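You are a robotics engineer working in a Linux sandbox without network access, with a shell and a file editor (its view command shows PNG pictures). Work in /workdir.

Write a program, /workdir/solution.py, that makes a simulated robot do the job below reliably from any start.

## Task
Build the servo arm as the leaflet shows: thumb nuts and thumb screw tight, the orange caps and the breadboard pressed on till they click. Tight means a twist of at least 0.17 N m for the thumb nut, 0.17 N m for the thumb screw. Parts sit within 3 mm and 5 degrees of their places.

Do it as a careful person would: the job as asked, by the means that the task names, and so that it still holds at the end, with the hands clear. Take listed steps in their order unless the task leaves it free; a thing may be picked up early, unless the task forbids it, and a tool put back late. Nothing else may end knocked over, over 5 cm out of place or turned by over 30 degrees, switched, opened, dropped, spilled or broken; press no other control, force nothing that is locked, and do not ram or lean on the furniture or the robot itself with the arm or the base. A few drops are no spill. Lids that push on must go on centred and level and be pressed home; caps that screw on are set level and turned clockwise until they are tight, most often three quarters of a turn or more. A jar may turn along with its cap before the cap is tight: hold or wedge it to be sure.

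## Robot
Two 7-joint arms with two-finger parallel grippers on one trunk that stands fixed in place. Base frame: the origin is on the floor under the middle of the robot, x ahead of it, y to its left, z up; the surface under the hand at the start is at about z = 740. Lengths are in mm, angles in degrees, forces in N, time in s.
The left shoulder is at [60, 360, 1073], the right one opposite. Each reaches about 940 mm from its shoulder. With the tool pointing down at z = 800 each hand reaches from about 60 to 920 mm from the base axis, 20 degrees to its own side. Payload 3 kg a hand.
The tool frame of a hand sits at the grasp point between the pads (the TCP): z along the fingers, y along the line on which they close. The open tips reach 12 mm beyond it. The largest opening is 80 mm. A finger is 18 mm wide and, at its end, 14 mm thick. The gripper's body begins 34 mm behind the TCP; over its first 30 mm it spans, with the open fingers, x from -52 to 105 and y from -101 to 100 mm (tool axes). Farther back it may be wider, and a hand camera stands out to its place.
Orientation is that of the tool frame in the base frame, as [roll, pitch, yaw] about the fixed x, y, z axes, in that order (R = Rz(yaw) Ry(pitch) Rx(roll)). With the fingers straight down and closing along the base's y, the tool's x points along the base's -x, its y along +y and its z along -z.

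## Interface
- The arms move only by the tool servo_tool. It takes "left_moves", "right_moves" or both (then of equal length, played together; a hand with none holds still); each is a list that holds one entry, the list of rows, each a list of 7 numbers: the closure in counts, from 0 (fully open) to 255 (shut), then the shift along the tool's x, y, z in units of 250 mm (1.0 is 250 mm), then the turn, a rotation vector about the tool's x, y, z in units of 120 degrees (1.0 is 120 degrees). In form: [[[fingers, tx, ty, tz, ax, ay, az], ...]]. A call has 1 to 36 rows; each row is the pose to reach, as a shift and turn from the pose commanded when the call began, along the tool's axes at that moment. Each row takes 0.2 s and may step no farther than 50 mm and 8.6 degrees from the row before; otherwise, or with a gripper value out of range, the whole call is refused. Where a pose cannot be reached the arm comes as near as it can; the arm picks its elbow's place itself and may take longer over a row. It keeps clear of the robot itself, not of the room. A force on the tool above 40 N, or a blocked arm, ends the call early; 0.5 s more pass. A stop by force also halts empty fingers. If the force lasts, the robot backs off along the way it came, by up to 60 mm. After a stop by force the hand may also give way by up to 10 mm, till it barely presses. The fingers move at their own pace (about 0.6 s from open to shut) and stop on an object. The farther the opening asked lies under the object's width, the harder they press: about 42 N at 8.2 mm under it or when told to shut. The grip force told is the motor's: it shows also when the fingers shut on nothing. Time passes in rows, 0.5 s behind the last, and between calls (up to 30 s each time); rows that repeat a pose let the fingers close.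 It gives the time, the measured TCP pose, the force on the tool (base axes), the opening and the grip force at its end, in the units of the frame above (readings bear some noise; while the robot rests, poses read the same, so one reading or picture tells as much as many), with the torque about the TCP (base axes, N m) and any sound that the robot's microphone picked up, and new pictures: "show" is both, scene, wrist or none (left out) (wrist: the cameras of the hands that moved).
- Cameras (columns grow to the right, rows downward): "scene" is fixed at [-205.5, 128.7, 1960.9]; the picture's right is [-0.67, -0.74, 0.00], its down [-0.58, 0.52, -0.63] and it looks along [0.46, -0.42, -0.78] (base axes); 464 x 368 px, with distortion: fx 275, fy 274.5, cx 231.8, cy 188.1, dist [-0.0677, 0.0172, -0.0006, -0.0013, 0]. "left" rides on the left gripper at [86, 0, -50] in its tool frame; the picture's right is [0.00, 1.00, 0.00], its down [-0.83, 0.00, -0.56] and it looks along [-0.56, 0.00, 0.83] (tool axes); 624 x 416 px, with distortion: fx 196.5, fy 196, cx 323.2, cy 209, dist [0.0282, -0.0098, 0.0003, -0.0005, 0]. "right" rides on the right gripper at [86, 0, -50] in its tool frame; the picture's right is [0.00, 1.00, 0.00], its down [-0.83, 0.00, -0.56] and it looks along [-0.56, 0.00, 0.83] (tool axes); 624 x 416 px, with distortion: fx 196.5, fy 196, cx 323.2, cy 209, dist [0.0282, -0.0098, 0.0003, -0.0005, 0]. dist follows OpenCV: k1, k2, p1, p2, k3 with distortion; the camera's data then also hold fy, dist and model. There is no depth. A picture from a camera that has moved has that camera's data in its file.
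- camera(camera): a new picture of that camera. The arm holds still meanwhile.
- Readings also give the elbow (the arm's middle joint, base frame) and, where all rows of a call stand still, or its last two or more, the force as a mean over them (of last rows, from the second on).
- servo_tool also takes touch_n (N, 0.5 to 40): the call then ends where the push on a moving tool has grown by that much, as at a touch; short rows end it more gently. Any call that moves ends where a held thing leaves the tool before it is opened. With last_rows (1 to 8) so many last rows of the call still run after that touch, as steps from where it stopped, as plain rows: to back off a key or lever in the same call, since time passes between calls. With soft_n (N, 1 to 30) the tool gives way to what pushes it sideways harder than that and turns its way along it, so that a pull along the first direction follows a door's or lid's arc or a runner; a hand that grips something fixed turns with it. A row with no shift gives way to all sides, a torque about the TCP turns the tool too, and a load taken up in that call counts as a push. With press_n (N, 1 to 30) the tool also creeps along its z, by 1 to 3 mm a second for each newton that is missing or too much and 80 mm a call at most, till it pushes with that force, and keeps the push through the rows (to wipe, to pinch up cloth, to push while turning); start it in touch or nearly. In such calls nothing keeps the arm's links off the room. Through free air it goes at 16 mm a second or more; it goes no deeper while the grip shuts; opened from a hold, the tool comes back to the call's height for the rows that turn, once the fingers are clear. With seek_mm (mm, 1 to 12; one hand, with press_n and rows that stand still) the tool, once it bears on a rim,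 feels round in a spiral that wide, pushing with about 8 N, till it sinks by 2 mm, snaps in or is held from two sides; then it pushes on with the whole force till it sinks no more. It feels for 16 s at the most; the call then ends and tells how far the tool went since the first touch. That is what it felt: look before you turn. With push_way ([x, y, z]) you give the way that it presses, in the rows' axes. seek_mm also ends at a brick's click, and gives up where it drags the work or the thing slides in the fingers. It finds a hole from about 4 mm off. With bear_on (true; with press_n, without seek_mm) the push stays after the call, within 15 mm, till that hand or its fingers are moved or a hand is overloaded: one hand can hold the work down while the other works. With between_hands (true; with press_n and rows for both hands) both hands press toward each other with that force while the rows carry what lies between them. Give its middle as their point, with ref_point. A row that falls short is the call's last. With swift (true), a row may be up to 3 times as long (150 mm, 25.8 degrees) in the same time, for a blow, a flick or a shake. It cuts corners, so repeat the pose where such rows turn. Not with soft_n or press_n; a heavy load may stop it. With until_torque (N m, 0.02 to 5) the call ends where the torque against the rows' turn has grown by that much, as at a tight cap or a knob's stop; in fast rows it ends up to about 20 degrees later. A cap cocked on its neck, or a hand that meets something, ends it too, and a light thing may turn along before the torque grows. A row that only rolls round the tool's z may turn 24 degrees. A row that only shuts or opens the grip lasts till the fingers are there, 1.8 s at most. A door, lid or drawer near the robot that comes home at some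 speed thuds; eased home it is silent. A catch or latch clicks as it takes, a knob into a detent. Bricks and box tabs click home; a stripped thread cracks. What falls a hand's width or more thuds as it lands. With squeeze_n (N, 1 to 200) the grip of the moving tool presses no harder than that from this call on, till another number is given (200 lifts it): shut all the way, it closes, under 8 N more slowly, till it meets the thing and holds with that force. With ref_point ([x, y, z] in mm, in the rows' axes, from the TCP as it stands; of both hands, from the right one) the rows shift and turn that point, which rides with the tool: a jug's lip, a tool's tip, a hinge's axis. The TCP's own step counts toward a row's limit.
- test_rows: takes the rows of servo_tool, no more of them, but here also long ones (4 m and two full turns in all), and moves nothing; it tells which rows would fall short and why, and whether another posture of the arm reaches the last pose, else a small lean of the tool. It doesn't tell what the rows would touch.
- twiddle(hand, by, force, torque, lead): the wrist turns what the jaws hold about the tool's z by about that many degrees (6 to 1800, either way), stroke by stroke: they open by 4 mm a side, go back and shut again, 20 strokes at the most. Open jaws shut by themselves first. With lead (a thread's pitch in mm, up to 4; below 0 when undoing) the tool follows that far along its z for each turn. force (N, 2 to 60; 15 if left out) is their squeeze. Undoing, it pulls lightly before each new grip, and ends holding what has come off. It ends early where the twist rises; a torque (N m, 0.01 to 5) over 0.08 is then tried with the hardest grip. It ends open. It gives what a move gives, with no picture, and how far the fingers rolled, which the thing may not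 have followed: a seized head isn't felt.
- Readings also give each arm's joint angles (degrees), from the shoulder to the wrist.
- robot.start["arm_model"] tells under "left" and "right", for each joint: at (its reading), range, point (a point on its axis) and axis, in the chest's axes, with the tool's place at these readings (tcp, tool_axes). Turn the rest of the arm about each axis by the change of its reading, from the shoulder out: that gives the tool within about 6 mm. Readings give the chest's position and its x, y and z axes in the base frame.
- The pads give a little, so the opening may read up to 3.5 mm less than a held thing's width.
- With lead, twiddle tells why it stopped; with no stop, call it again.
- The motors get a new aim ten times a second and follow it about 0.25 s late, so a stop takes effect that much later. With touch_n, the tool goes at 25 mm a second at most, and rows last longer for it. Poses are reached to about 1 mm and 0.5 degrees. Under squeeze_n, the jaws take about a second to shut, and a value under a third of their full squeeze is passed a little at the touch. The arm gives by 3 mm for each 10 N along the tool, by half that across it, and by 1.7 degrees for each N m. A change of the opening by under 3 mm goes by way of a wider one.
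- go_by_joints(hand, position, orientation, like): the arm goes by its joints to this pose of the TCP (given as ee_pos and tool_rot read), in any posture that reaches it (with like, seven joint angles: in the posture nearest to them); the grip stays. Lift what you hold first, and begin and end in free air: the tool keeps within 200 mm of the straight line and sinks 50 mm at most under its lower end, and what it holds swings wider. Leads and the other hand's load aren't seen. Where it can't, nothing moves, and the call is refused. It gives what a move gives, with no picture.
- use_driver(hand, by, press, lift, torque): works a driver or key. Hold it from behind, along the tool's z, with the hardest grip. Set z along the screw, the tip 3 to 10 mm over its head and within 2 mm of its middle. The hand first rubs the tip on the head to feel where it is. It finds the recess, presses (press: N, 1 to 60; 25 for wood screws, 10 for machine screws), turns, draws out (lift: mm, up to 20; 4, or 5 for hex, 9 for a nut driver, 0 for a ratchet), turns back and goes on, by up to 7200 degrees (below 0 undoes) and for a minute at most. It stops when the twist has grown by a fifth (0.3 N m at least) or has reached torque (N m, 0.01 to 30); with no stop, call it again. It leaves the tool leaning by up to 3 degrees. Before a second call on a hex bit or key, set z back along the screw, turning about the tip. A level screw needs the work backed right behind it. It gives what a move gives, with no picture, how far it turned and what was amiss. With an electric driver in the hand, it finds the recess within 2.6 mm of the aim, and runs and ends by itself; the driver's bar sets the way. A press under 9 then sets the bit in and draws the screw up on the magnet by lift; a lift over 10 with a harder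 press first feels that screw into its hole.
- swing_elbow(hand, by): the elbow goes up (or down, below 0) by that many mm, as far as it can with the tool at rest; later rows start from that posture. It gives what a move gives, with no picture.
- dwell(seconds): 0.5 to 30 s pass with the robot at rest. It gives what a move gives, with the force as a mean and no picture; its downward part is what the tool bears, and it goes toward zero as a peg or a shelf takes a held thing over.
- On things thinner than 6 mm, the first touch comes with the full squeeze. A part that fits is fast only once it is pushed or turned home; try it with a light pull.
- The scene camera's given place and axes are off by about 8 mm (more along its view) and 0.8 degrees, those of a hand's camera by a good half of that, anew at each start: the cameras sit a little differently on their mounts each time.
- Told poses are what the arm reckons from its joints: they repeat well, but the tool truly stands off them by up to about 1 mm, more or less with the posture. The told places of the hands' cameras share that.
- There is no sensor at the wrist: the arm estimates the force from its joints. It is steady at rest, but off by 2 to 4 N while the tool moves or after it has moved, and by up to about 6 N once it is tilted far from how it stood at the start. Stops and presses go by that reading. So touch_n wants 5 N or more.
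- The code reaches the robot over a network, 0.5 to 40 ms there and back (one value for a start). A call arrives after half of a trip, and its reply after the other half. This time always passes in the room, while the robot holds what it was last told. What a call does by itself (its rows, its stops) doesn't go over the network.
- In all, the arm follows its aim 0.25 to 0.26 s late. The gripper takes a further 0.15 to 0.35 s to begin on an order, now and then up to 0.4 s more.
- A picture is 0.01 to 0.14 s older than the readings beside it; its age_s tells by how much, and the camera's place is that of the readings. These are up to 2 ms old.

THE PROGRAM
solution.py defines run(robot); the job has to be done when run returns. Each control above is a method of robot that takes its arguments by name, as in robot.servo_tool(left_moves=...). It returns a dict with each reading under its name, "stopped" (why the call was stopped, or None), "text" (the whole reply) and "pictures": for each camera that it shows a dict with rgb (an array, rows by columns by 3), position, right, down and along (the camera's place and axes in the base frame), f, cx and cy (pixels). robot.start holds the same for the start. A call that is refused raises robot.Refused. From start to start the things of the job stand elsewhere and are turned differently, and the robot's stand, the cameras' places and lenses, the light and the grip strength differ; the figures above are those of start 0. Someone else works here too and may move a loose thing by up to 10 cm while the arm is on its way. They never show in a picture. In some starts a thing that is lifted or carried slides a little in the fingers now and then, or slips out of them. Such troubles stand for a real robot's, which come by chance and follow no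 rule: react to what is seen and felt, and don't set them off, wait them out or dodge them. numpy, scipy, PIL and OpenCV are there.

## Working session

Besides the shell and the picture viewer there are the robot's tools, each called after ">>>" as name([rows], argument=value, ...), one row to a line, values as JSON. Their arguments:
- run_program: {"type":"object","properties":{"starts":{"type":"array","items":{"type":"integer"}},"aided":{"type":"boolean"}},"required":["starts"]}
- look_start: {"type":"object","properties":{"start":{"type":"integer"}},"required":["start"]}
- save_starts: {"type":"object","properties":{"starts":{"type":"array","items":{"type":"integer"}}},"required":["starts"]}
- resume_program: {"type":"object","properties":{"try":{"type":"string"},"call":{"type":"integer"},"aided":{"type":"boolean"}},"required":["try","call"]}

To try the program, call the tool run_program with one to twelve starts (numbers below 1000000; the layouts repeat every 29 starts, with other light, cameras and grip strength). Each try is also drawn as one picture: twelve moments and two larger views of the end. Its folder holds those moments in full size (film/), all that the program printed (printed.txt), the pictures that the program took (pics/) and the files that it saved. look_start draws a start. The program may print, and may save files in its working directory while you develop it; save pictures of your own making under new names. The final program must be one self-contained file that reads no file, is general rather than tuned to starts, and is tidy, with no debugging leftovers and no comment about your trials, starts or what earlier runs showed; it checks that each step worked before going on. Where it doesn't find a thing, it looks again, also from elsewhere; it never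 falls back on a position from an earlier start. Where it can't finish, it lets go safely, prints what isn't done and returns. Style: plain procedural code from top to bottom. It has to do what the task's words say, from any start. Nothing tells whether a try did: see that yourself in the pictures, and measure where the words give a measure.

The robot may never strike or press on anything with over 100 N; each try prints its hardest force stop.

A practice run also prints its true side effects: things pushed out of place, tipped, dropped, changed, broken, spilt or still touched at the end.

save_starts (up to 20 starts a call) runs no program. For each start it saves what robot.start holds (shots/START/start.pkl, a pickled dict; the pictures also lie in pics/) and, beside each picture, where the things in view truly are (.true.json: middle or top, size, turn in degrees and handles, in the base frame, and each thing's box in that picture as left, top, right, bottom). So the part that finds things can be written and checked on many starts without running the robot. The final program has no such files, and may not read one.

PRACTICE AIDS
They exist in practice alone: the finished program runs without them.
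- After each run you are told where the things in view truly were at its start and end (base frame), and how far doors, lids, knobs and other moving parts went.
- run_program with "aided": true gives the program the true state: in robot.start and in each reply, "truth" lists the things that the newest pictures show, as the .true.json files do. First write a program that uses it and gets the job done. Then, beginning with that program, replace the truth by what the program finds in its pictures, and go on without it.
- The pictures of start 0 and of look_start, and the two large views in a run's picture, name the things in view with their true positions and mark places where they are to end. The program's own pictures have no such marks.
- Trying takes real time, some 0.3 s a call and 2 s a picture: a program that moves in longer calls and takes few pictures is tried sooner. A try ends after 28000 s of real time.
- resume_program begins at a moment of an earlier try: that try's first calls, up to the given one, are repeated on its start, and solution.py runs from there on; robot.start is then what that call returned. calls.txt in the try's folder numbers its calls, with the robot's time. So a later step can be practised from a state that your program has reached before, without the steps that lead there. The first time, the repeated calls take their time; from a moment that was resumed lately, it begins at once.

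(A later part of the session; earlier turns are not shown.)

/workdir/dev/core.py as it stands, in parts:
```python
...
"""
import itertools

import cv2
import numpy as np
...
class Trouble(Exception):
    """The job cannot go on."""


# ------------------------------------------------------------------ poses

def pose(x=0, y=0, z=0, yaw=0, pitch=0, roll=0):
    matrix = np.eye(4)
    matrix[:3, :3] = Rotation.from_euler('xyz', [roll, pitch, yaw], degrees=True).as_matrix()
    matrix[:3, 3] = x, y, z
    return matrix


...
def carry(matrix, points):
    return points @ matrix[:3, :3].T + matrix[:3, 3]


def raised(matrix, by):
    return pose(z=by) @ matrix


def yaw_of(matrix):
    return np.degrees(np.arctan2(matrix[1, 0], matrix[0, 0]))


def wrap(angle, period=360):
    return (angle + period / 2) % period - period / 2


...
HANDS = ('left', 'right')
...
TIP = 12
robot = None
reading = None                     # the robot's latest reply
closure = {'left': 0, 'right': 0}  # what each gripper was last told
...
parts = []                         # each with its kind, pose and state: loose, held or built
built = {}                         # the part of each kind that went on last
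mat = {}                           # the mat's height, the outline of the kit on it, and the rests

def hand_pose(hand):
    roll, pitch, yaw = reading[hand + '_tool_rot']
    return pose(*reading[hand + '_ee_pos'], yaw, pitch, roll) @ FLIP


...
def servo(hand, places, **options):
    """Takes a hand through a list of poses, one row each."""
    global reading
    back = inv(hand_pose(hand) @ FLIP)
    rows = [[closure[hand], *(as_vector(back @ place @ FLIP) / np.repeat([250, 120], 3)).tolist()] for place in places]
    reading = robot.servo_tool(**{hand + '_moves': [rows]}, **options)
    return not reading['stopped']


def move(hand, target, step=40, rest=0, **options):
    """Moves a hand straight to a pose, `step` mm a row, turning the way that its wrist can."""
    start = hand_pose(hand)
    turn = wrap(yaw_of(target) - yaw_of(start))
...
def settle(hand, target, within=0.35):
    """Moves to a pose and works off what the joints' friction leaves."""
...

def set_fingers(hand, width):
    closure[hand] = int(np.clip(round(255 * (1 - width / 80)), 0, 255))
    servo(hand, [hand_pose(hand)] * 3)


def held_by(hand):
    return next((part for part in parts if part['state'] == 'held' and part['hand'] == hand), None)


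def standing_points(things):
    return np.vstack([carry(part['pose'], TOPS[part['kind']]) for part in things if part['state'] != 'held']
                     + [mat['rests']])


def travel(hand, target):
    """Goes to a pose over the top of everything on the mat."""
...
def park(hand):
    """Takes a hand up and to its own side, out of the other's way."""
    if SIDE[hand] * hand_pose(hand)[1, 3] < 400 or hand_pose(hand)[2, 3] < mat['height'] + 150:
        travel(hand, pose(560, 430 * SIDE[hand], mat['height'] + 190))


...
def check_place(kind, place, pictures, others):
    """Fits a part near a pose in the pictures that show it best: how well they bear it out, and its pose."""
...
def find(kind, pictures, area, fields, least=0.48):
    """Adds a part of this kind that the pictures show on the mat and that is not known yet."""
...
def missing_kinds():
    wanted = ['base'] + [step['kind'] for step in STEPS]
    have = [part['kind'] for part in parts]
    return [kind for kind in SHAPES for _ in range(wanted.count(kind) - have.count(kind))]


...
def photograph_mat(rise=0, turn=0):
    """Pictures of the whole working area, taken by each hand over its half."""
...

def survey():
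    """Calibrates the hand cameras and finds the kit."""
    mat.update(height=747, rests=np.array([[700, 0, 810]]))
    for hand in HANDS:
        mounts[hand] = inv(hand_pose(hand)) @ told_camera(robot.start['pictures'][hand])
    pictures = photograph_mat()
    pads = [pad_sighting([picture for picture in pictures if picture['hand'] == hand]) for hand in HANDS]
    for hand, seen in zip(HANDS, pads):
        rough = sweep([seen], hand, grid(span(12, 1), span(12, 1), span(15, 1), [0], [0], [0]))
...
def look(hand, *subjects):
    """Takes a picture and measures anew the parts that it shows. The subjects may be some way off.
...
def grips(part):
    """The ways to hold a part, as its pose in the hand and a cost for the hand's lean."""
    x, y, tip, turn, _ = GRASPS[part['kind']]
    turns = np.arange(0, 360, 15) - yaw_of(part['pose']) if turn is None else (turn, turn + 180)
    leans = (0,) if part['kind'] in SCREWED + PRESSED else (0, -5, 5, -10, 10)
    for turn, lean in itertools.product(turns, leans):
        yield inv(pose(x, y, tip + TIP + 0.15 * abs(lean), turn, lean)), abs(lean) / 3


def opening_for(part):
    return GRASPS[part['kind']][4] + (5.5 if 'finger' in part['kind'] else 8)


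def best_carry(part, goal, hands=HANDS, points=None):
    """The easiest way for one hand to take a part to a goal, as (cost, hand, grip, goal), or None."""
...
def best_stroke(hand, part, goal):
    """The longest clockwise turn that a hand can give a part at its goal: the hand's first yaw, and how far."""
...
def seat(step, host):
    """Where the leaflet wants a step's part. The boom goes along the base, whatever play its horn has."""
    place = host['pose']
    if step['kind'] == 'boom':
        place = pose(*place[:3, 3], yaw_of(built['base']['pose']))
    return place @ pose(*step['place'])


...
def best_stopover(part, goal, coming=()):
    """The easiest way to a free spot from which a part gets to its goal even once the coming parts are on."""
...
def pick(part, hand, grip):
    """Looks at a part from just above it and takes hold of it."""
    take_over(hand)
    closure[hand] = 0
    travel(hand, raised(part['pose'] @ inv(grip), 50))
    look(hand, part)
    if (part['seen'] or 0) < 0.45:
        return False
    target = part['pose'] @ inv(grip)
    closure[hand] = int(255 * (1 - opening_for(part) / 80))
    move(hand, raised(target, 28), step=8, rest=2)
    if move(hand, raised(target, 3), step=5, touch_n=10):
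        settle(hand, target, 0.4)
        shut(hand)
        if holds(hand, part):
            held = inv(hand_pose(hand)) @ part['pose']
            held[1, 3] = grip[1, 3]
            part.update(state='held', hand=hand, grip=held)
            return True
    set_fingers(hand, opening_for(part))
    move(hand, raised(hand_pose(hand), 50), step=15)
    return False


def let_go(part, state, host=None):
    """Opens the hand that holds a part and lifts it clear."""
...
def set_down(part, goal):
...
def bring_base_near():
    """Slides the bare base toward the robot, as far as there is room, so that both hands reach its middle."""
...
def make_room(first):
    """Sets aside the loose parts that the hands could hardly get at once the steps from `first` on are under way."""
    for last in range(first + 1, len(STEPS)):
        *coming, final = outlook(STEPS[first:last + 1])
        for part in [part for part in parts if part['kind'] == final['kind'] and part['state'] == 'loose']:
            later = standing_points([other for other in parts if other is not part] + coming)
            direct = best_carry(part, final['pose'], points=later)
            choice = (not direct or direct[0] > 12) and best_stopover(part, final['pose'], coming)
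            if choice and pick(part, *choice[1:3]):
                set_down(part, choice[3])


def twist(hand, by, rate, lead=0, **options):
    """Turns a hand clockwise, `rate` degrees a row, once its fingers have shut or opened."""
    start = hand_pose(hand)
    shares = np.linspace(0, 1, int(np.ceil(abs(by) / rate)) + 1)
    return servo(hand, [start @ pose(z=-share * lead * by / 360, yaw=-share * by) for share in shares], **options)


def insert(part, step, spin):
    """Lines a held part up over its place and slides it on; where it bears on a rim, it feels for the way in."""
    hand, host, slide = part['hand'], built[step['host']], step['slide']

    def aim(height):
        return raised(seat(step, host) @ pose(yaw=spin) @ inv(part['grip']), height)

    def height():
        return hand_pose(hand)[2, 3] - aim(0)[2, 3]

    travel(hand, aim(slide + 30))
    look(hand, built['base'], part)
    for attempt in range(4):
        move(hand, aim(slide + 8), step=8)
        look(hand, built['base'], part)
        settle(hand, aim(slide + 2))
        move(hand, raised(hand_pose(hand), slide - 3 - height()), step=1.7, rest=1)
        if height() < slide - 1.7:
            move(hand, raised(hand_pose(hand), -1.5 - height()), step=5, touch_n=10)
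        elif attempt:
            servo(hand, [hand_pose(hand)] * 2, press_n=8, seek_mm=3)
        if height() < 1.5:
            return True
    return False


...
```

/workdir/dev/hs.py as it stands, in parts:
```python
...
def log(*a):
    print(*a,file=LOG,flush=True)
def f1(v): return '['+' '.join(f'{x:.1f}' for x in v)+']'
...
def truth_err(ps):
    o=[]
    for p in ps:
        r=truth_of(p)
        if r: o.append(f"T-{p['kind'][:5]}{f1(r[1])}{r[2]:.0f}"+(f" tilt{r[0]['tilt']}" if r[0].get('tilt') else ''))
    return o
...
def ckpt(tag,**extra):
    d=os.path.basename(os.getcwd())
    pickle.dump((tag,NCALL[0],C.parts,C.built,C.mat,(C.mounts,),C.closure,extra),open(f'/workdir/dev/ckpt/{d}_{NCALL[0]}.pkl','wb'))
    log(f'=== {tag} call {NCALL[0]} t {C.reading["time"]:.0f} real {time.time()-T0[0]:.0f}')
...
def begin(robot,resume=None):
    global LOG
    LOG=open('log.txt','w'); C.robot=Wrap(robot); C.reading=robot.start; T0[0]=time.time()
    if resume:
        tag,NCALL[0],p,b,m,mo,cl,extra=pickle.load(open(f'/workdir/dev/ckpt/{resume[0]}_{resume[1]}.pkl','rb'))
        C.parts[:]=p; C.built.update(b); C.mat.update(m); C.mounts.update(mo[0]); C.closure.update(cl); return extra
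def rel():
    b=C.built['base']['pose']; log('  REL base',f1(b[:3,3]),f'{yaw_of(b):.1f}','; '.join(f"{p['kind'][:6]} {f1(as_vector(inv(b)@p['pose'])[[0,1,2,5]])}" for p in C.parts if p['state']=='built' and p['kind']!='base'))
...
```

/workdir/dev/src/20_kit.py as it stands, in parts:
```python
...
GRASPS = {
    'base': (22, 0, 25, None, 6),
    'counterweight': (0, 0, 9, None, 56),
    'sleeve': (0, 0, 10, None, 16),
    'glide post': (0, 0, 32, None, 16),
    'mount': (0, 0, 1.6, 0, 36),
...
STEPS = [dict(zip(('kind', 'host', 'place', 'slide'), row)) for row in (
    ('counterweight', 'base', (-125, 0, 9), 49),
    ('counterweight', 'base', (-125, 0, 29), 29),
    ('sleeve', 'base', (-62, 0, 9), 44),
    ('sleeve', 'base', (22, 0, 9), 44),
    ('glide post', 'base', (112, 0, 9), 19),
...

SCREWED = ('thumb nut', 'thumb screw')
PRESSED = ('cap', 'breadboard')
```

View /workdir/view/m.png

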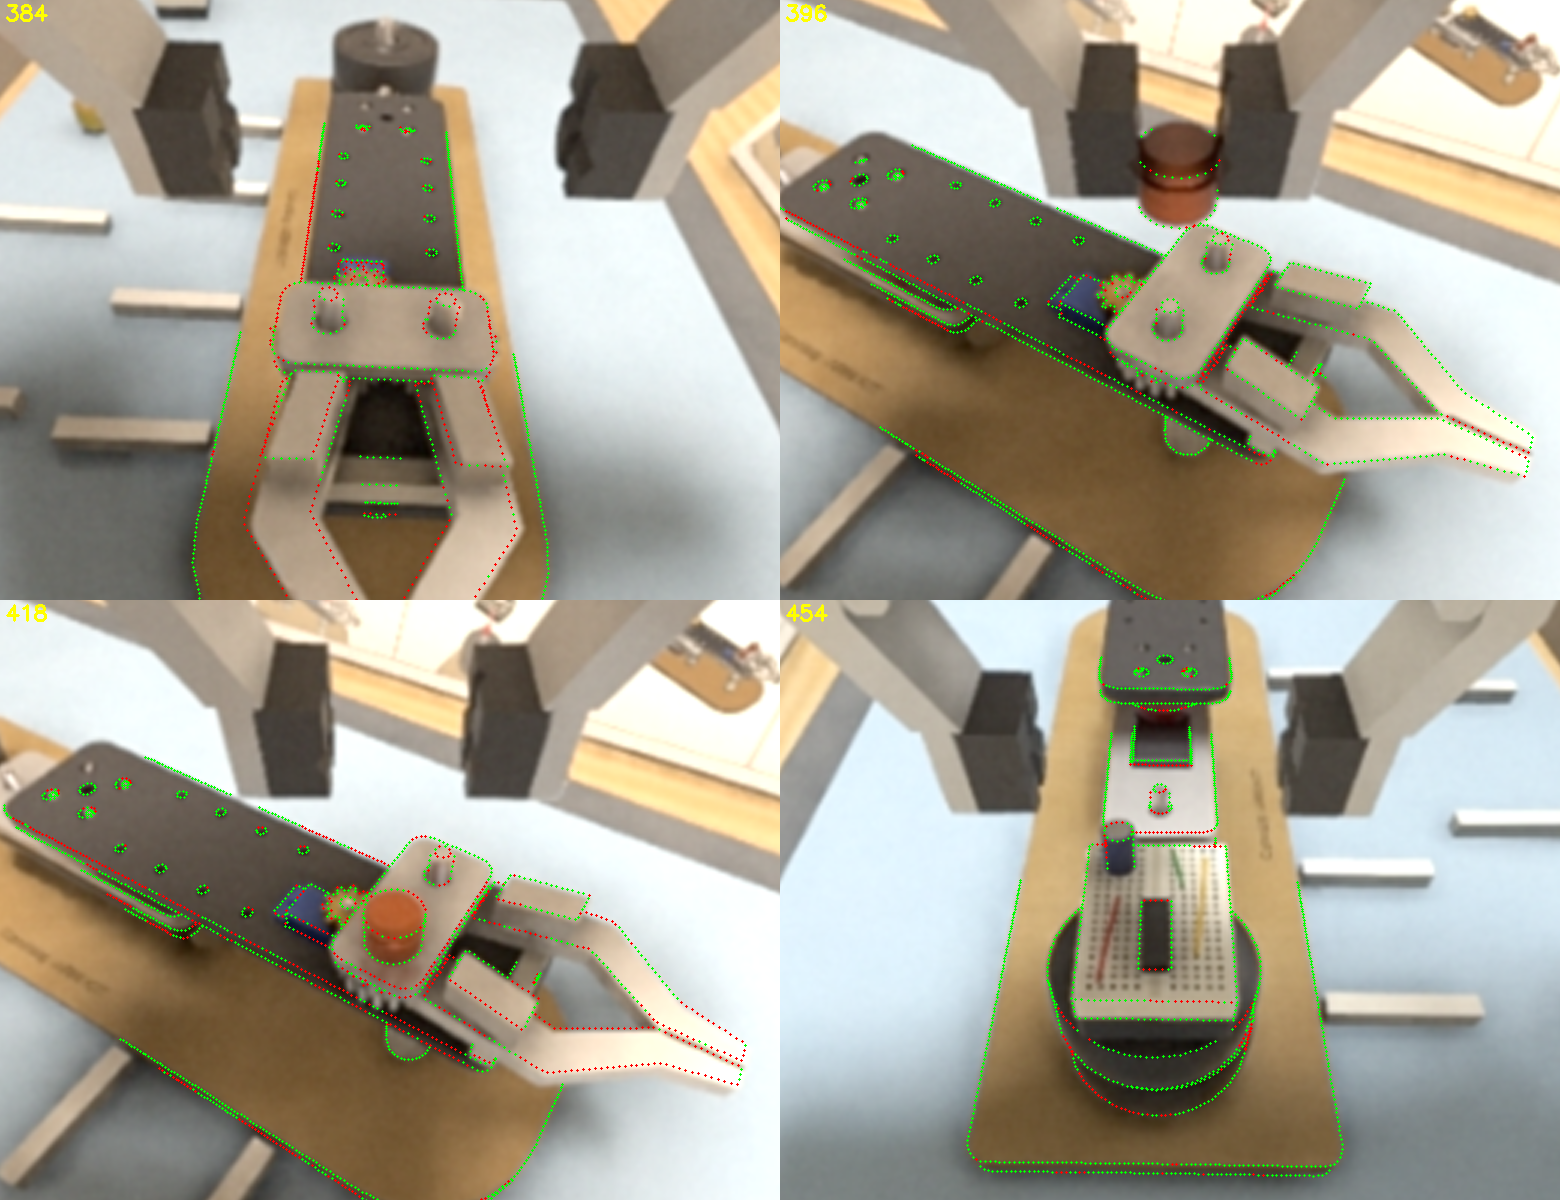

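```bash
cd /workdir; grep "^\['stopped'" runs/022_start0/log.txt | head -1; python - <<'EOF'
p='dev/src/10_head.py'; s=open(p).read()
s=s.replace('''    """The job cannot go on."""
''','''    """The job cannot go on."""


class Dropped(Exception):
    """A part has left the fingers."""
''')
open(p,'w').write(s)

p='dev/src/20_kit.py'; s=open(p).read()
s=s[:s.index("SCREWED = ")]+'''# Threaded parts, and how far above its place each meets its thread.
SCREWED = {'thumb nut': 6, 'thumb screw': 9.5}
PITCH = 1
PRESSED = ('cap', 'breadboard')
'''
open(p,'w').write(s)

p='dev/src/25_move.py'; s=open(p).read()
s=s.replace('''mat = {}   ''','''sounds = []                        # what the microphone has picked up
mat = {}   ''')
s=s.replace('''    reading = robot.servo_tool(**{hand + '_moves': [rows]}, **options)
''','''    reading = robot.servo_tool(**{hand + '_moves': [rows]}, **options)
    sounds.extend(re.findall(r'\\w+', ' '.join(re.findall(r'heard: (.*)', reading['text']))))
    load = held_by(hand)
    if load and closure[hand] == 255 and reading[hand + '_gripper_width'] < 0.5 * GRASPS[load['kind']][4]:
        forget(load)
        raise Dropped
''')
s=s.replace('''def standing_points(things):''','''def forget(part):
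    parts[:] = [other for other in parts if other is not part]


def loose(kind):
    return [part for part in parts if part['kind'] == kind and part['state'] == 'loose']


def standing_points(things):''')
open(p,'w').write(s)
p='dev/src/10_head.py'; s=open(p).read(); s=s.replace("import itertools\n","import itertools\nimport re\n"); open(p,'w').write(s)

p='dev/src/40_find.py'; s=open(p).read()
s=s.replace('''def survey():''','''def search_mat(kind):
    """Photographs the mat anew, checks the loose parts, and finds those that have gone from their places."""
    pictures = []
    for rise, turn in ((0, 0), (25, 25), (-10, -25)):
        pictures += photograph_mat(rise, turn)
        for part in [part for part in parts if part['state'] == 'loose']:
            merit, part['pose'] = check_place(part['kind'], part['pose'], pictures,
                                              [other for other in parts if other is not part])
            if merit < 0.45:
                forget(part)
        fields = {}
        for missing in missing_kinds():
            find(missing, pictures, (np.arange(520, 940, 1.5), np.arange(-420, 420, 1.5)), fields)
        if loose(kind):
            return
    raise Trouble('cannot find the ' + kind)


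def survey():''')
open(p,'w').write(s)

p='dev/src/60_plan.py'; s=open(p).read()
s=s.replace("leans = (0,) if part['kind'] in SCREWED + PRESSED else","leans = (0,) if part['kind'] in (*SCREWED, *PRESSED) else")
s=s.replace('''    x, y, tip, turn, _ = GRASPS[part['kind']]
''','''    x, y, tip, turn, _ = GRASPS[part['kind']]
    tip = max(tip, mat['height'] + 0.7 - part['pose'][2, 3])
''')
open(p,'w').write(s)

p='dev/src/70_work.py'; s=open(p).read()
s=s.replace('''    if (part['seen'] or 0) < 0.45:
        return False
''','''    if (part['seen'] or 0) < 0.45:
        return False
''')
s=s.replace("for part in [part for part in parts if part['kind'] == final['kind'] and part['state'] == 'loose']:","for part in loose(final['kind']):")
s=s[:s.index("def insert(part")]+'''def thread_catches(hand, sweep):
    """Gives a nut or screw its first turn, then tries it with a light pull."""
    twist(hand, sweep, 16, PITCH)
    low = hand_pose(hand)[2, 3]
    move(hand, raised(hand_pose(hand), 5), step=2.6, rest=1)
    return hand_pose(hand)[2, 3] < low + 1.5


def twist_rises(part, by, rate, torque):
    """Turns a nut or screw with a fresh grip, and goes back open. Tells whether the twist grew to `torque`."""
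    hand = part['hand']
    start = yaw_of(hand_pose(hand))
    closure[hand] = 255
    twist(hand, by, rate, PITCH, until_torque=torque)
    rose = 'torque' in (reading['stopped'] or '')
    closure[hand] = counts(opening_for(part))
    twist(hand, wrap(yaw_of(hand_pose(hand)) - start + 130) - 130, 24, PITCH)
    return rose


def tighten(part, place, sweep):
    """Runs a caught nut or screw down, pulls it tight, and tries the twist slowly with a new grip."""
    hand = part['hand']
    closure[hand] = counts(opening_for(part))
    twist(hand, -sweep, 24)
    settle(hand, place)
    for _ in range(int((SCREWED[part['kind']] / PITCH + 6) * 360 / sweep)):
        if twist_rises(part, sweep, 24, 0.2):
            twist_rises(part, 40, 4, 0.27)
            if twist_rises(part, 16, 4, 0.2):
                return
    raise Trouble('the ' + part['kind'] + ' does not get tight')


def clicked():
    return [sound for sound in sounds if sound in ('snap', 'click', 'pop')][-1:] in (['snap'], ['click'])


def insert(part, step, spin):
    """Lines a held part up over its place and slides it on; where it bears on a rim, it feels for the way in."""
    kind, hand, host, slide = part['kind'], part['hand'], built[step['host']], step['slide']
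    if kind in SCREWED:
        yaw, sweep = best_stroke(hand, part, seat(step, host))
        spin = yaw + yaw_of(part['grip']) - yaw_of(seat(step, host))

    def aim(height):
        return raised(seat(step, host) @ pose(yaw=spin) @ inv(part['grip']), height)

    def height():
        return hand_pose(hand)[2, 3] - aim(0)[2, 3]

    def sink_to(level, **options):
        move(hand, raised(hand_pose(hand), level - height()), **options)

    travel(hand, aim(slide + 30))
    look(hand, built['base'], part)
    sounds.clear()
    for attempt in range(4):
        move(hand, aim(slide + 8), step=8)
        look(hand, built['base'], part)
        settle(hand, aim(slide + 2))
        sink_to(slide - 3, step=1.7, rest=1)
        if attempt and height() > slide - 1.7:
            servo(hand, [hand_pose(hand)] * 2, press_n=8, seek_mm=3)
        if height() < slide - 1.7:
            if kind in PRESSED:
                sink_to(-14 - 2 * attempt, step=3, touch_n=15 + 3 * attempt)
            else:
                sink_to(SCREWED.get(kind, 0) - 1.8, step=5, touch_n=10)
        if kind in SCREWED:
            if height() < SCREWED[kind] + 1.5 and thread_catches(hand, sweep):
                tighten(part, pose(*carry(seat(step, host), np.array([0, 0, GRASPS[kind][2] + TIP + 0.5])), yaw), sweep)
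                return True
        elif clicked() if kind in PRESSED else height() < 1.5:
            return True
        sink_to(slide + 6, step=8)
    return False


def try_step(step):
    """Brings a step one carry nearer to its end, and tells whether it is done."""
    kind, host = step['kind'], built[step['host']]
    if not loose(kind):
        search_mat(kind)
    options = [(best_carry(part, seat(step, host)), part) for part in loose(kind)]
    direct, part = min(options, key=lambda option: option[0][0] if option[0] else np.inf)
    choice = direct or best_stopover(part, seat(step, host))
    if not choice:
        raise Trouble('cannot get at the ' + kind)
    _, hand, grip, goal = choice
    if not pick(part, hand, grip):
        search_mat(kind)
        return False
    if not direct:
        set_down(part, goal)
        return False
    if not insert(part, step, yaw_of(goal) - yaw_of(seat(step, host))):
        raise Trouble('cannot seat the ' + kind)
    let_go(part, 'built', host)
    part['pose'] = seat(step, host)
    built[kind] = part
    look(hand, built['base'], part)
    return True


def carry_out(step):
    for _ in range(8):
        try:
            if step['kind'] == 'boom':
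                make_room(STEPS.index(step))
            if try_step(step):
                return
        except Dropped:
            search_mat(step['kind'])
    raise Trouble('cannot get the ' + step['kind'] + ' to its place')
'''
s=s.replace("closure[hand] = int(255 * (1 - opening_for(part) / 80))","closure[hand] = counts(opening_for(part))")
open(p,'w').write(s)
p='dev/src/25_move.py'; s=open(p).read()
s=s.replace('''def set_fingers(hand, width):
    closure[hand] = int(np.clip(round(255 * (1 - width / 80)), 0, 255))
''','''def counts(width):
    return round(255 * (1 - width / 80))


def set_fingers(hand, width):
    closure[hand] = counts(width)
''')
open(p,'w').write(s)

p='dev/hs.py'; s=open(p).read()
s+='''
def alltruth():
    log('  TRUTH',' | '.join(f"{t['name'][-12:]} {t['centre']} y{t['yaw']:.0f} t{t['tilt']}" for t in (v[-1] for v in TRUTH.values())))
_search=C.search_mat
def search_mat(kind):
    log('  SEARCH',kind,NCALL[0],'missing',missing_kinds()); ckpt('presearch',k=K[0]); old={id(p):p['pose'].copy() for p in C.parts}
    try: _search(kind)
    finally:
        log('  FOUND',[(p['kind'],f1(p['pose'][:3,3]),round(yaw_of(p['pose'])),truth_err([p])) for p in C.parts if id(p) not in old],'missing',missing_kinds()); alltruth()
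C.search_mat=search_mat
K=[0]
def steps(k0,k1,skip=()):
    import traceback
    try:
        if k0<-1: C.survey(); ckpt('survey',k=-1); log('  SURVEY',' '.join(truth_err(C.parts)))
        if k0<0: C.bring_base_near(); ckpt('base',k=0)
        for k in range(max(k0,0),k1):
            if k in skip: continue
            K[0]=k; C.carry_out(STEPS[k]); ckpt(STEPS[k]['kind'],k=k+1); rel()
        for h in HANDS: C.park(h)
        log('DONE')
    except Exception: log('FAILED',traceback.format_exc()); print(traceback.format_exc())
'''
open(p,'w').write(s)
EOF
bash dev/mk.sh; python -m pyflakes dev/core.py 2>&1 | head
cat > solution.py <<'EOF'
import sys
sys.path.insert(0,'/workdir/dev')
from hs import *
def run(robot):
    begin(robot); steps(-2,20)
EOF
python -c "import solution"
```

```text
['stopped', 'text', 'time', 'left_ee_pos', 'left_tool_rot', 'left_ft_force', 'left_torque', 'left_gripper_width', 'left_finger_force', 'left_joint angles', 'left_elbow', 'right_ee_pos', 'right_tool_rot', 'right_ft_force', 'right_torque', 'right_gripper_width', 'right_finger_force', 'right_joint angles', 'right_elbow', "right joints allow a turn about the tool's z of", 'chest position', 'chest axes', 'truth', 'pictures']
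python3.13: No module named pyflakes
```

>>> run_program(starts=[1,2,3,4], aided=true)

```text
start 1: the program ran to its end; ended at 1029 s after 675 calls; force stops 0; side effects: none; picture: runs/023_start1/film.png
truly, at the start (base frame, mm): fibreboard arm base middle [791.0, -29.0, 778.0], turned -90.0 degrees; counterweight middle [762.0, 197.0, 759.0], turned -90.0 degrees; spacer sleeve middle [620.0, 193.0, 761.0], turned -90.0 degrees; counterweight middle [848.0, 201.0, 759.0], turned -90.0 degrees; spacer sleeve middle [688.0, 246.0, 761.0], turned -90.0 degrees; black servo mount middle [691.0, 56.0, 759.0], turned -90.0 degrees; pan servo middle [690.0, 171.0, 771.0], turned -98.0 degrees; silver servo clamp middle [691.0, -84.0, 761.0], turned -90.0 degrees; glide post middle [765.0, 263.0, 775.0], turned -90.0 degrees; servo horn middle [621.0, -187.0, 757.0], turned -70.0 degrees; arm boom middle [621.0, -48.0, 772.0], turned -90.0 degrees; claw servo middle [688.0, -189.0, 764.0], turned -80.0 degrees; left claw finger middle [829.0, -274.0, 756.0], turned -90.0 degrees; right claw finger middle [768.0, -274.0, 756.0], turned -90.0 degrees; claw cover middle [696.0, -307.0, 759.0], turned -90.0 degrees; thumb nut middle [619.0, 86.0, 756.0], turned -90.0 degrees
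truly, at the end (base frame, mm): fibreboard arm base middle [769.0, -20.0, 778.0], turned -91.0 degrees; counterweight middle [771.0, 106.0, 768.0], turned -90.0 degrees; spacer sleeve middle [769.0, 43.0, 770.0], turned -106.0 degrees; counterweight middle [770.0, 106.0, 788.0], turned -105.0 degrees; spacer sleeve middle [769.0, -42.0, 770.0], turned -106.0 degrees; black servo mount middle [769.0, 1.0, 784.0], turned -91.0 degrees; pan servo middle [769.0, 1.0, 783.0], turned -92.0 degrees; silver servo clamp middle [769.0, 1.0, 791.0], turned -91.0 degrees; glide post middle [768.0, -132.0, 784.0], turned -121.0 degrees; servo horn middle [769.0, -9.0, 807.0], turned -92.0 degrees; arm boom middle [768.0, -77.0, 826.0], turned -91.0 degrees; claw servo middle [762.0, -108.0, 815.0], turned -91.0 degrees; left claw finger middle [784.0, -164.0, 830.0], turned -82.0 degrees; right claw finger middle [752.0, -164.0, 830.0], turned -95.0 degrees; claw cover middle [767.0, -130.0, 831.0], turned -90.0 degrees; thumb nut middle [770.0, 42.0, 801.0], turned 14.0 degrees

start 2: the program ran to its end; ended at 1106 s after 722 calls; force stops 0; side effects: ak cap1 is still touched; picture: runs/023_start2/film.png
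truly, at the start (base frame, mm): fibreboard arm base middle [791.0, -28.0, 778.0], turned -90.0 degrees; counterweight middle [764.0, 198.0, 759.0], turned -90.0 degrees; spacer sleeve middle [622.0, 195.0, 761.0], turned -90.0 degrees; counterweight middle [850.0, 202.0, 759.0], turned -90.0 degrees; spacer sleeve middle [690.0, 248.0, 761.0], turned -90.0 degrees; black servo mount middle [691.0, 58.0, 759.0], turned -90.0 degrees; pan servo middle [691.0, 173.0, 771.0], turned -98.0 degrees; silver servo clamp middle [690.0, -82.0, 761.0], turned -90.0 degrees; glide post middle [767.0, 264.0, 775.0], turned -90.0 degrees; servo horn middle [620.0, -185.0, 757.0], turned -70.0 degrees; arm boom middle [620.0, -46.0, 772.0], turned -90.0 degrees; claw servo middle [687.0, -187.0, 764.0], turned -80.0 degrees; left claw finger middle [828.0, -272.0, 756.0], turned -90.0 degrees; right claw finger middle [767.0, -272.0, 756.0], turned -90.0 degrees; claw cover middle [694.0, -305.0, 759.0], turned -90.0 degrees; thumb nut middle [619.0, 88.0, 756.0], turned -90.0 degrees
truly, at the end (base frame, mm): fibreboard arm base middle [770.0, -22.0, 778.0], turned -91.0 degrees; counterweight middle [773.0, 104.0, 768.0], turned -91.0 degrees; counterweight middle [773.0, 103.0, 788.0], turned -106.0 degrees; black servo mount middle [771.0, -2.0, 784.0], turned -91.0 degrees; pan servo middle [771.0, -2.0, 783.0], turned -91.0 degrees; silver servo clamp middle [771.0, -2.0, 791.0], turned -91.0 degrees; servo horn middle [771.0, -12.0, 807.0], turned -91.0 degrees; arm boom middle [770.0, -81.0, 826.0], turned -91.0 degrees; claw servo middle [763.0, -112.0, 815.0], turned -92.0 degrees; left claw finger middle [778.0, -169.0, 830.0], turned -94.0 degrees; right claw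 finger middle [754.0, -168.0, 830.0], turned -94.0 degrees; claw cover middle [769.0, -134.0, 831.0], turned -92.0 degrees; thumb nut middle [771.0, 40.0, 801.0], turned -2.0 degrees; thumb nut middle [769.0, -44.0, 801.0], turned -64.0 degrees; controller breadboard middle [627.0, 259.0, 763.0], turned -82.0 degrees; thumb screw middle [771.0, -12.0, 815.0], turned -17.0 degrees
Traceback (most recent call last):
  File "/workdir/dev/hs.py", line 98, in steps
    K[0]=k; C.carry_out(STEPS[k]); ckpt(STEPS[k]['kind'],k=k+1); rel()
            ~~~~~~~~~~~^^^^^^^^^^
  File "/workdir/dev/core.py", line 1175, in carry_out
    if try_step(step):
       ~~~~~~~~^^^^^^
  File "/workdir/dev/core.py", line 1162, in try_step
    raise Trouble('cannot seat the ' + kind)
core.Trouble: cannot seat the cap

start 3: the program ran to its end; ended at 267 s after 171 calls; force stops 0; side effects: none; picture: runs/023_start3/film.png
truly, at the start (base frame, mm): fibreboard arm base middle [794.0, -11.0, 778.0], turned -90.0 degrees; counterweight middle [767.0, 215.0, 759.0], turned -90.0 degrees; spacer sleeve middle [625.0, 212.0, 761.0], turned -90.0 degrees; counterweight middle [853.0, 219.0, 759.0], turned -90.0 degrees; spacer sleeve middle [693.0, 265.0, 761.0], turned -90.0 degrees; black servo mount middle [694.0, 75.0, 759.0], turned -90.0 degrees; pan servo middle [694.0, 190.0, 771.0], turned -98.0 degrees; silver servo clamp middle [694.0, -65.0, 761.0], turned -90.0 degrees; glide post middle [770.0, 281.0, 775.0], turned -90.0 degrees; servo horn middle [623.0, -168.0, 757.0], turned -70.0 degrees; arm boom middle [624.0, -29.0, 772.0], turned -90.0 degrees; claw servo middle [690.0, -170.0, 764.0], turned -80.0 degrees; left claw finger middle [831.0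, -255.0, 756.0], turned -90.0 degrees; right claw finger middle [770.0, -255.0, 756.0], turned -90.0 degrees; claw cover middle [698.0, -288.0, 759.0], turned -90.0 degrees; thumb nut middle [622.0, 105.0, 756.0], turned -90.0 degrees
truly, at the end (base frame, mm): fibreboard arm base middle [773.0, -20.0, 778.0], turned -91.0 degrees; counterweight middle [775.0, 106.0, 768.0], turned -90.0 degrees; spacer sleeve middle [775.0, 42.0, 770.0], turned -106.0 degrees; counterweight middle [776.0, 106.0, 788.0], turned -105.0 degrees; spacer sleeve middle [773.0, -42.0, 770.0], turned -106.0 degrees; black servo mount middle [694.0, 75.0, 759.0], turned -90.0 degrees; pan servo middle [694.0, 190.0, 771.0], turned -98.0 degrees; silver servo clamp middle [694.0, -65.0, 761.0], turned -90.0 degrees; glide post middle [770.0, -131.0, 784.0], turned -90.0 degrees; servo horn middle [623.0, -168.0, 757.0], turned -70.0 degrees; arm boom middle [624.0, -29.0, 772.0], turned -90.0 degrees; claw servo middle [690.0, -170.0, 764.0], turned -80.0 degrees; left claw finger middle [831.0, -255.0, 756.0], turned -90.0 degrees; right claw finger middle [770.0, -255.0, 756.0], turned -90.0 degrees; claw cover middle [698.0, -288.0, 759.0], turned -90.0 degrees; thumb nut middle [622.0, 105.0, 756.0], turned -90.0 degrees
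Traceback (most recent call last):
  File "/workdir/dev/hs.py", line 98, in steps
    K[0]=k; C.carry_out(STEPS[k]); ckpt(STEPS[k]['kind'],k=k+1); rel()
            ~~~~~~~~~~~^^^^^^^^^^
  File "/workdir/dev/core.py", line 1175, in carry_out
    if try_step(step):
       ~~~~~~~~^^^^^^
  File "/workdir/dev/core.py", line 1153, in try_step
    raise Trouble('cannot get at the ' + kind)
core.Trouble: cannot get at the mount

start 4: the program ran to its end; ended at 993 s after 664 calls; force stops 0; side effects: ak cap1 is still touched; picture: runs/023_start4/film.png
truly, at the start (base frame, mm): fibreboard arm base middle [788.0, -19.0, 778.0], turned -90.0 degrees; counterweight middle [759.0, 207.0, 759.0], turned -90.0 degrees; spacer sleeve middle [617.0, 203.0, 761.0], turned -90.0 degrees; counterweight middle [845.0, 212.0, 759.0], turned -90.0 degrees; spacer sleeve middle [685.0, 256.0, 761.0], turned -90.0 degrees; black servo mount middle [688.0, 66.0, 759.0], turned -90.0 degrees; pan servo middle [687.0, 181.0, 771.0], turned -98.0 degrees; silver servo clamp middle [688.0, -74.0, 761.0], turned -90.0 degrees; glide post middle [762.0, 273.0, 775.0], turned -90.0 degrees; servo horn middle [619.0, -177.0, 757.0], turned -70.0 degrees; arm boom middle [618.0, -38.0, 772.0], turned -90.0 degrees; claw servo middle [686.0, -179.0, 764.0], turned -80.0 degrees; left claw finger middle [827.0, -263.0, 756.0], turned -90.0 degrees; right claw finger middle [766.0, -263.0, 756.0], turned -90.0 degrees; claw cover middle [694.0, -297.0, 759.0], turned -90.0 degrees; thumb nut middle [616.0, 96.0, 756.0], turned -90.0 degrees
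truly, at the end (base frame, mm): fibreboard arm base middle [767.0, -21.0, 778.0], turned -91.0 degrees; counterweight middle [769.0, 104.0, 768.0], turned -90.0 degrees; counterweight middle [769.0, 104.0, 788.0], turned -106.0 degrees; black servo mount middle [768.0, -1.0, 784.0], turned -91.0 degrees; pan servo middle [768.0, -1.0, 783.0], turned -91.0 degrees; silver servo clamp middle [768.0, -1.0, 791.0], turned -91.0 degrees; glide post middle [765.0, -133.0, 784.0], turned -106.0 degrees; servo horn middle [767.0, -11.0, 807.0], turned -90.0 degrees; arm boom middle [767.0, -80.0, 826.0], turned -90.0 degrees; claw servo middle [761.0, -111.0, 815.0], turned -90.0 degrees; left claw finger middle [781.0, -167.0, 830.0], turned -89.0 degrees; right claw finger middle [753.0, -167.0, 830.0], turned -93.0 degrees; claw cover middle [768.0, -133.0, 831.0], turned -90.0 degrees; thumb nut middle [768.0, 41.0, 801.0], turned 4.0 degrees; thumb nut middle [767.0, -43.0, 801.0], turned -46.0 degrees; controller breadboard middle [622.0, 267.0, 763.0], turned -82.0 degrees
Traceback (most recent call last):
  File "/workdir/dev/hs.py", line 98, in steps
    K[0]=k; C.carry_out(STEPS[k]); ckpt(STEPS[k]['kind'],k=k+1); rel()
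            ~~~~~~~~~~~^^^^^^^^^^
  File "/workdir/dev/core.py", line 1175, in carry_out
    if try_step(step):
       ~~~~~~~~^^^^^^
  File "/workdir/dev/core.py", line 1162, in try_step
    raise Trouble('cannot seat the ' + kind)
core.Trouble: cannot seat the cap
```

```bash
cd /workdir; for s in 1 2 3 4; do echo "#### $s"; grep -E '^===|SEARCH|FOUND|FAILED|DONE|heard|left the|Trouble' runs/023_start$s/log.txt | cut -c1-200 | awk '{printf "%s | ", $0} END {print ""}' | sed 's/=== //g; s/call //g; s/servo_tool//g'; done
```

```text
#### 1
survey 28 t 39 real 117 | base 38 t 82 real 159 | counterweight 61 t 114 real 200 | counterweight 84 t 142 real 239 | sleeve 103 t 168 real 276 | sleeve 125 t 198 real 312 | glide post 166 t 258 real 393 | mount 184 t 282 real 424 | pan servo 208 t 316 real 470 | clamp 240 t 352 real 526 | thumb nut 291 t 460 real 788 | thumb nut 361 t 592 real 1090 | horn 384 t 621 real 1134 | boom 426 t 672 real 1211 | thumb screw 482 t 783 real 1549 | claw servo 502 t 809 real 1595 | right claw finger 533 t 844 real 1655 | left claw finger 551 t 868 real 1695 | cover 573 t 896 real 1747 |     ! 593  heard: snap | stopped in row 6 (right hand): TOUCH | cap 596 t 926 real 1813 |     ! 641  heard: snap | stopped in row 9 (right hand): TOUCH | cap 644 t 986 real 2020 |     ! 670  heard: snap | stopped in row 6 (left hand): TOUCH | breadboard 673 t 1024 real 2118 | DONE | 
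#### 2
survey 56 t 113 real 201 | base 69 t 137 real 226 | counterweight 90 t 168 real 268 | counterweight 115 t 199 real 307 | sleeve 137 t 228 real 357 | sleeve 157 t 257 real 397 | glide post 195 t 318 real 472 |     ! 209  stopped in row 4 (left hand): the held thing left the tool; the commanded pose is now the measured one |   SEARCH mount 209 missing ['mount'] | presearch 209 t 339 real 494 |   FOUND [('mount', '[691.2 58.1 757.5]', 89, ['T-mount[0.2 1.1 1.0]0'])] missing [] | mount 259 t 413 real 584 | pan servo 286 t 444 real 633 | clamp 315 t 476 real 676 | thumb nut 363 t 582 real 965 | thumb nut 429 t 709 real 1260 | horn 458 t 743 real 1314 | boom 497 t 792 real 1386 | thumb screw 552 t 897 real 1734 | claw servo 571 t 923 real 1787 | right claw finger 591 t 948 real 1829 | left claw finger 613 t 976 real 1882 | cover 635 t 1003 real 1946 |     ! 665  heard: snap | stopped in row 7 (right hand): TOUCH | cap 668 t 1043 real 2073 | FAILED Traceback (most recent last): |     raise Trouble('cannot seat the ' + kind) | core.Trouble: cannot seat the cap | 
#### 3
survey 28 t 40 real 117 | base 42 t 86 real 161 | counterweight 64 t 118 real 204 | counterweight 86 t 146 real 242 | sleeve 108 t 175 real 279 | sleeve 132 t 206 real 323 | glide post 171 t 267 real 401 | FAILED Traceback (most recent last): |     raise Trouble('cannot get at the ' + kind) | core.Trouble: cannot get at the mount | 
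#### 4
survey 28 t 39 real 119 | base 38 t 82 real 157 | counterweight 58 t 113 real 202 | counterweight 83 t 144 real 243 | sleeve 104 t 172 real 280 | sleeve 125 t 200 real 318 | glide post 165 t 264 real 405 | mount 187 t 291 real 444 | pan servo 208 t 324 real 484 | clamp 255 t 378 real 562 | thumb nut 311 t 491 real 826 | thumb nut 375 t 618 real 1132 | horn 402 t 651 real 1189 | boom 443 t 700 real 1258 | thumb screw 488 t 776 real 1491 | claw servo 507 t 802 real 1533 | right claw finger 531 t 831 real 1586 | left claw finger 552 t 858 real 1640 | cover 574 t 886 real 1683 |     ! 611  heard: snap | stopped in row 8 (right hand): TOUCH | cap 614 t 934 real 1829 | FAILED Traceback (most recent last): |     raise Trouble('cannot seat the ' + kind) | core.Trouble: cannot seat the cap | 
```

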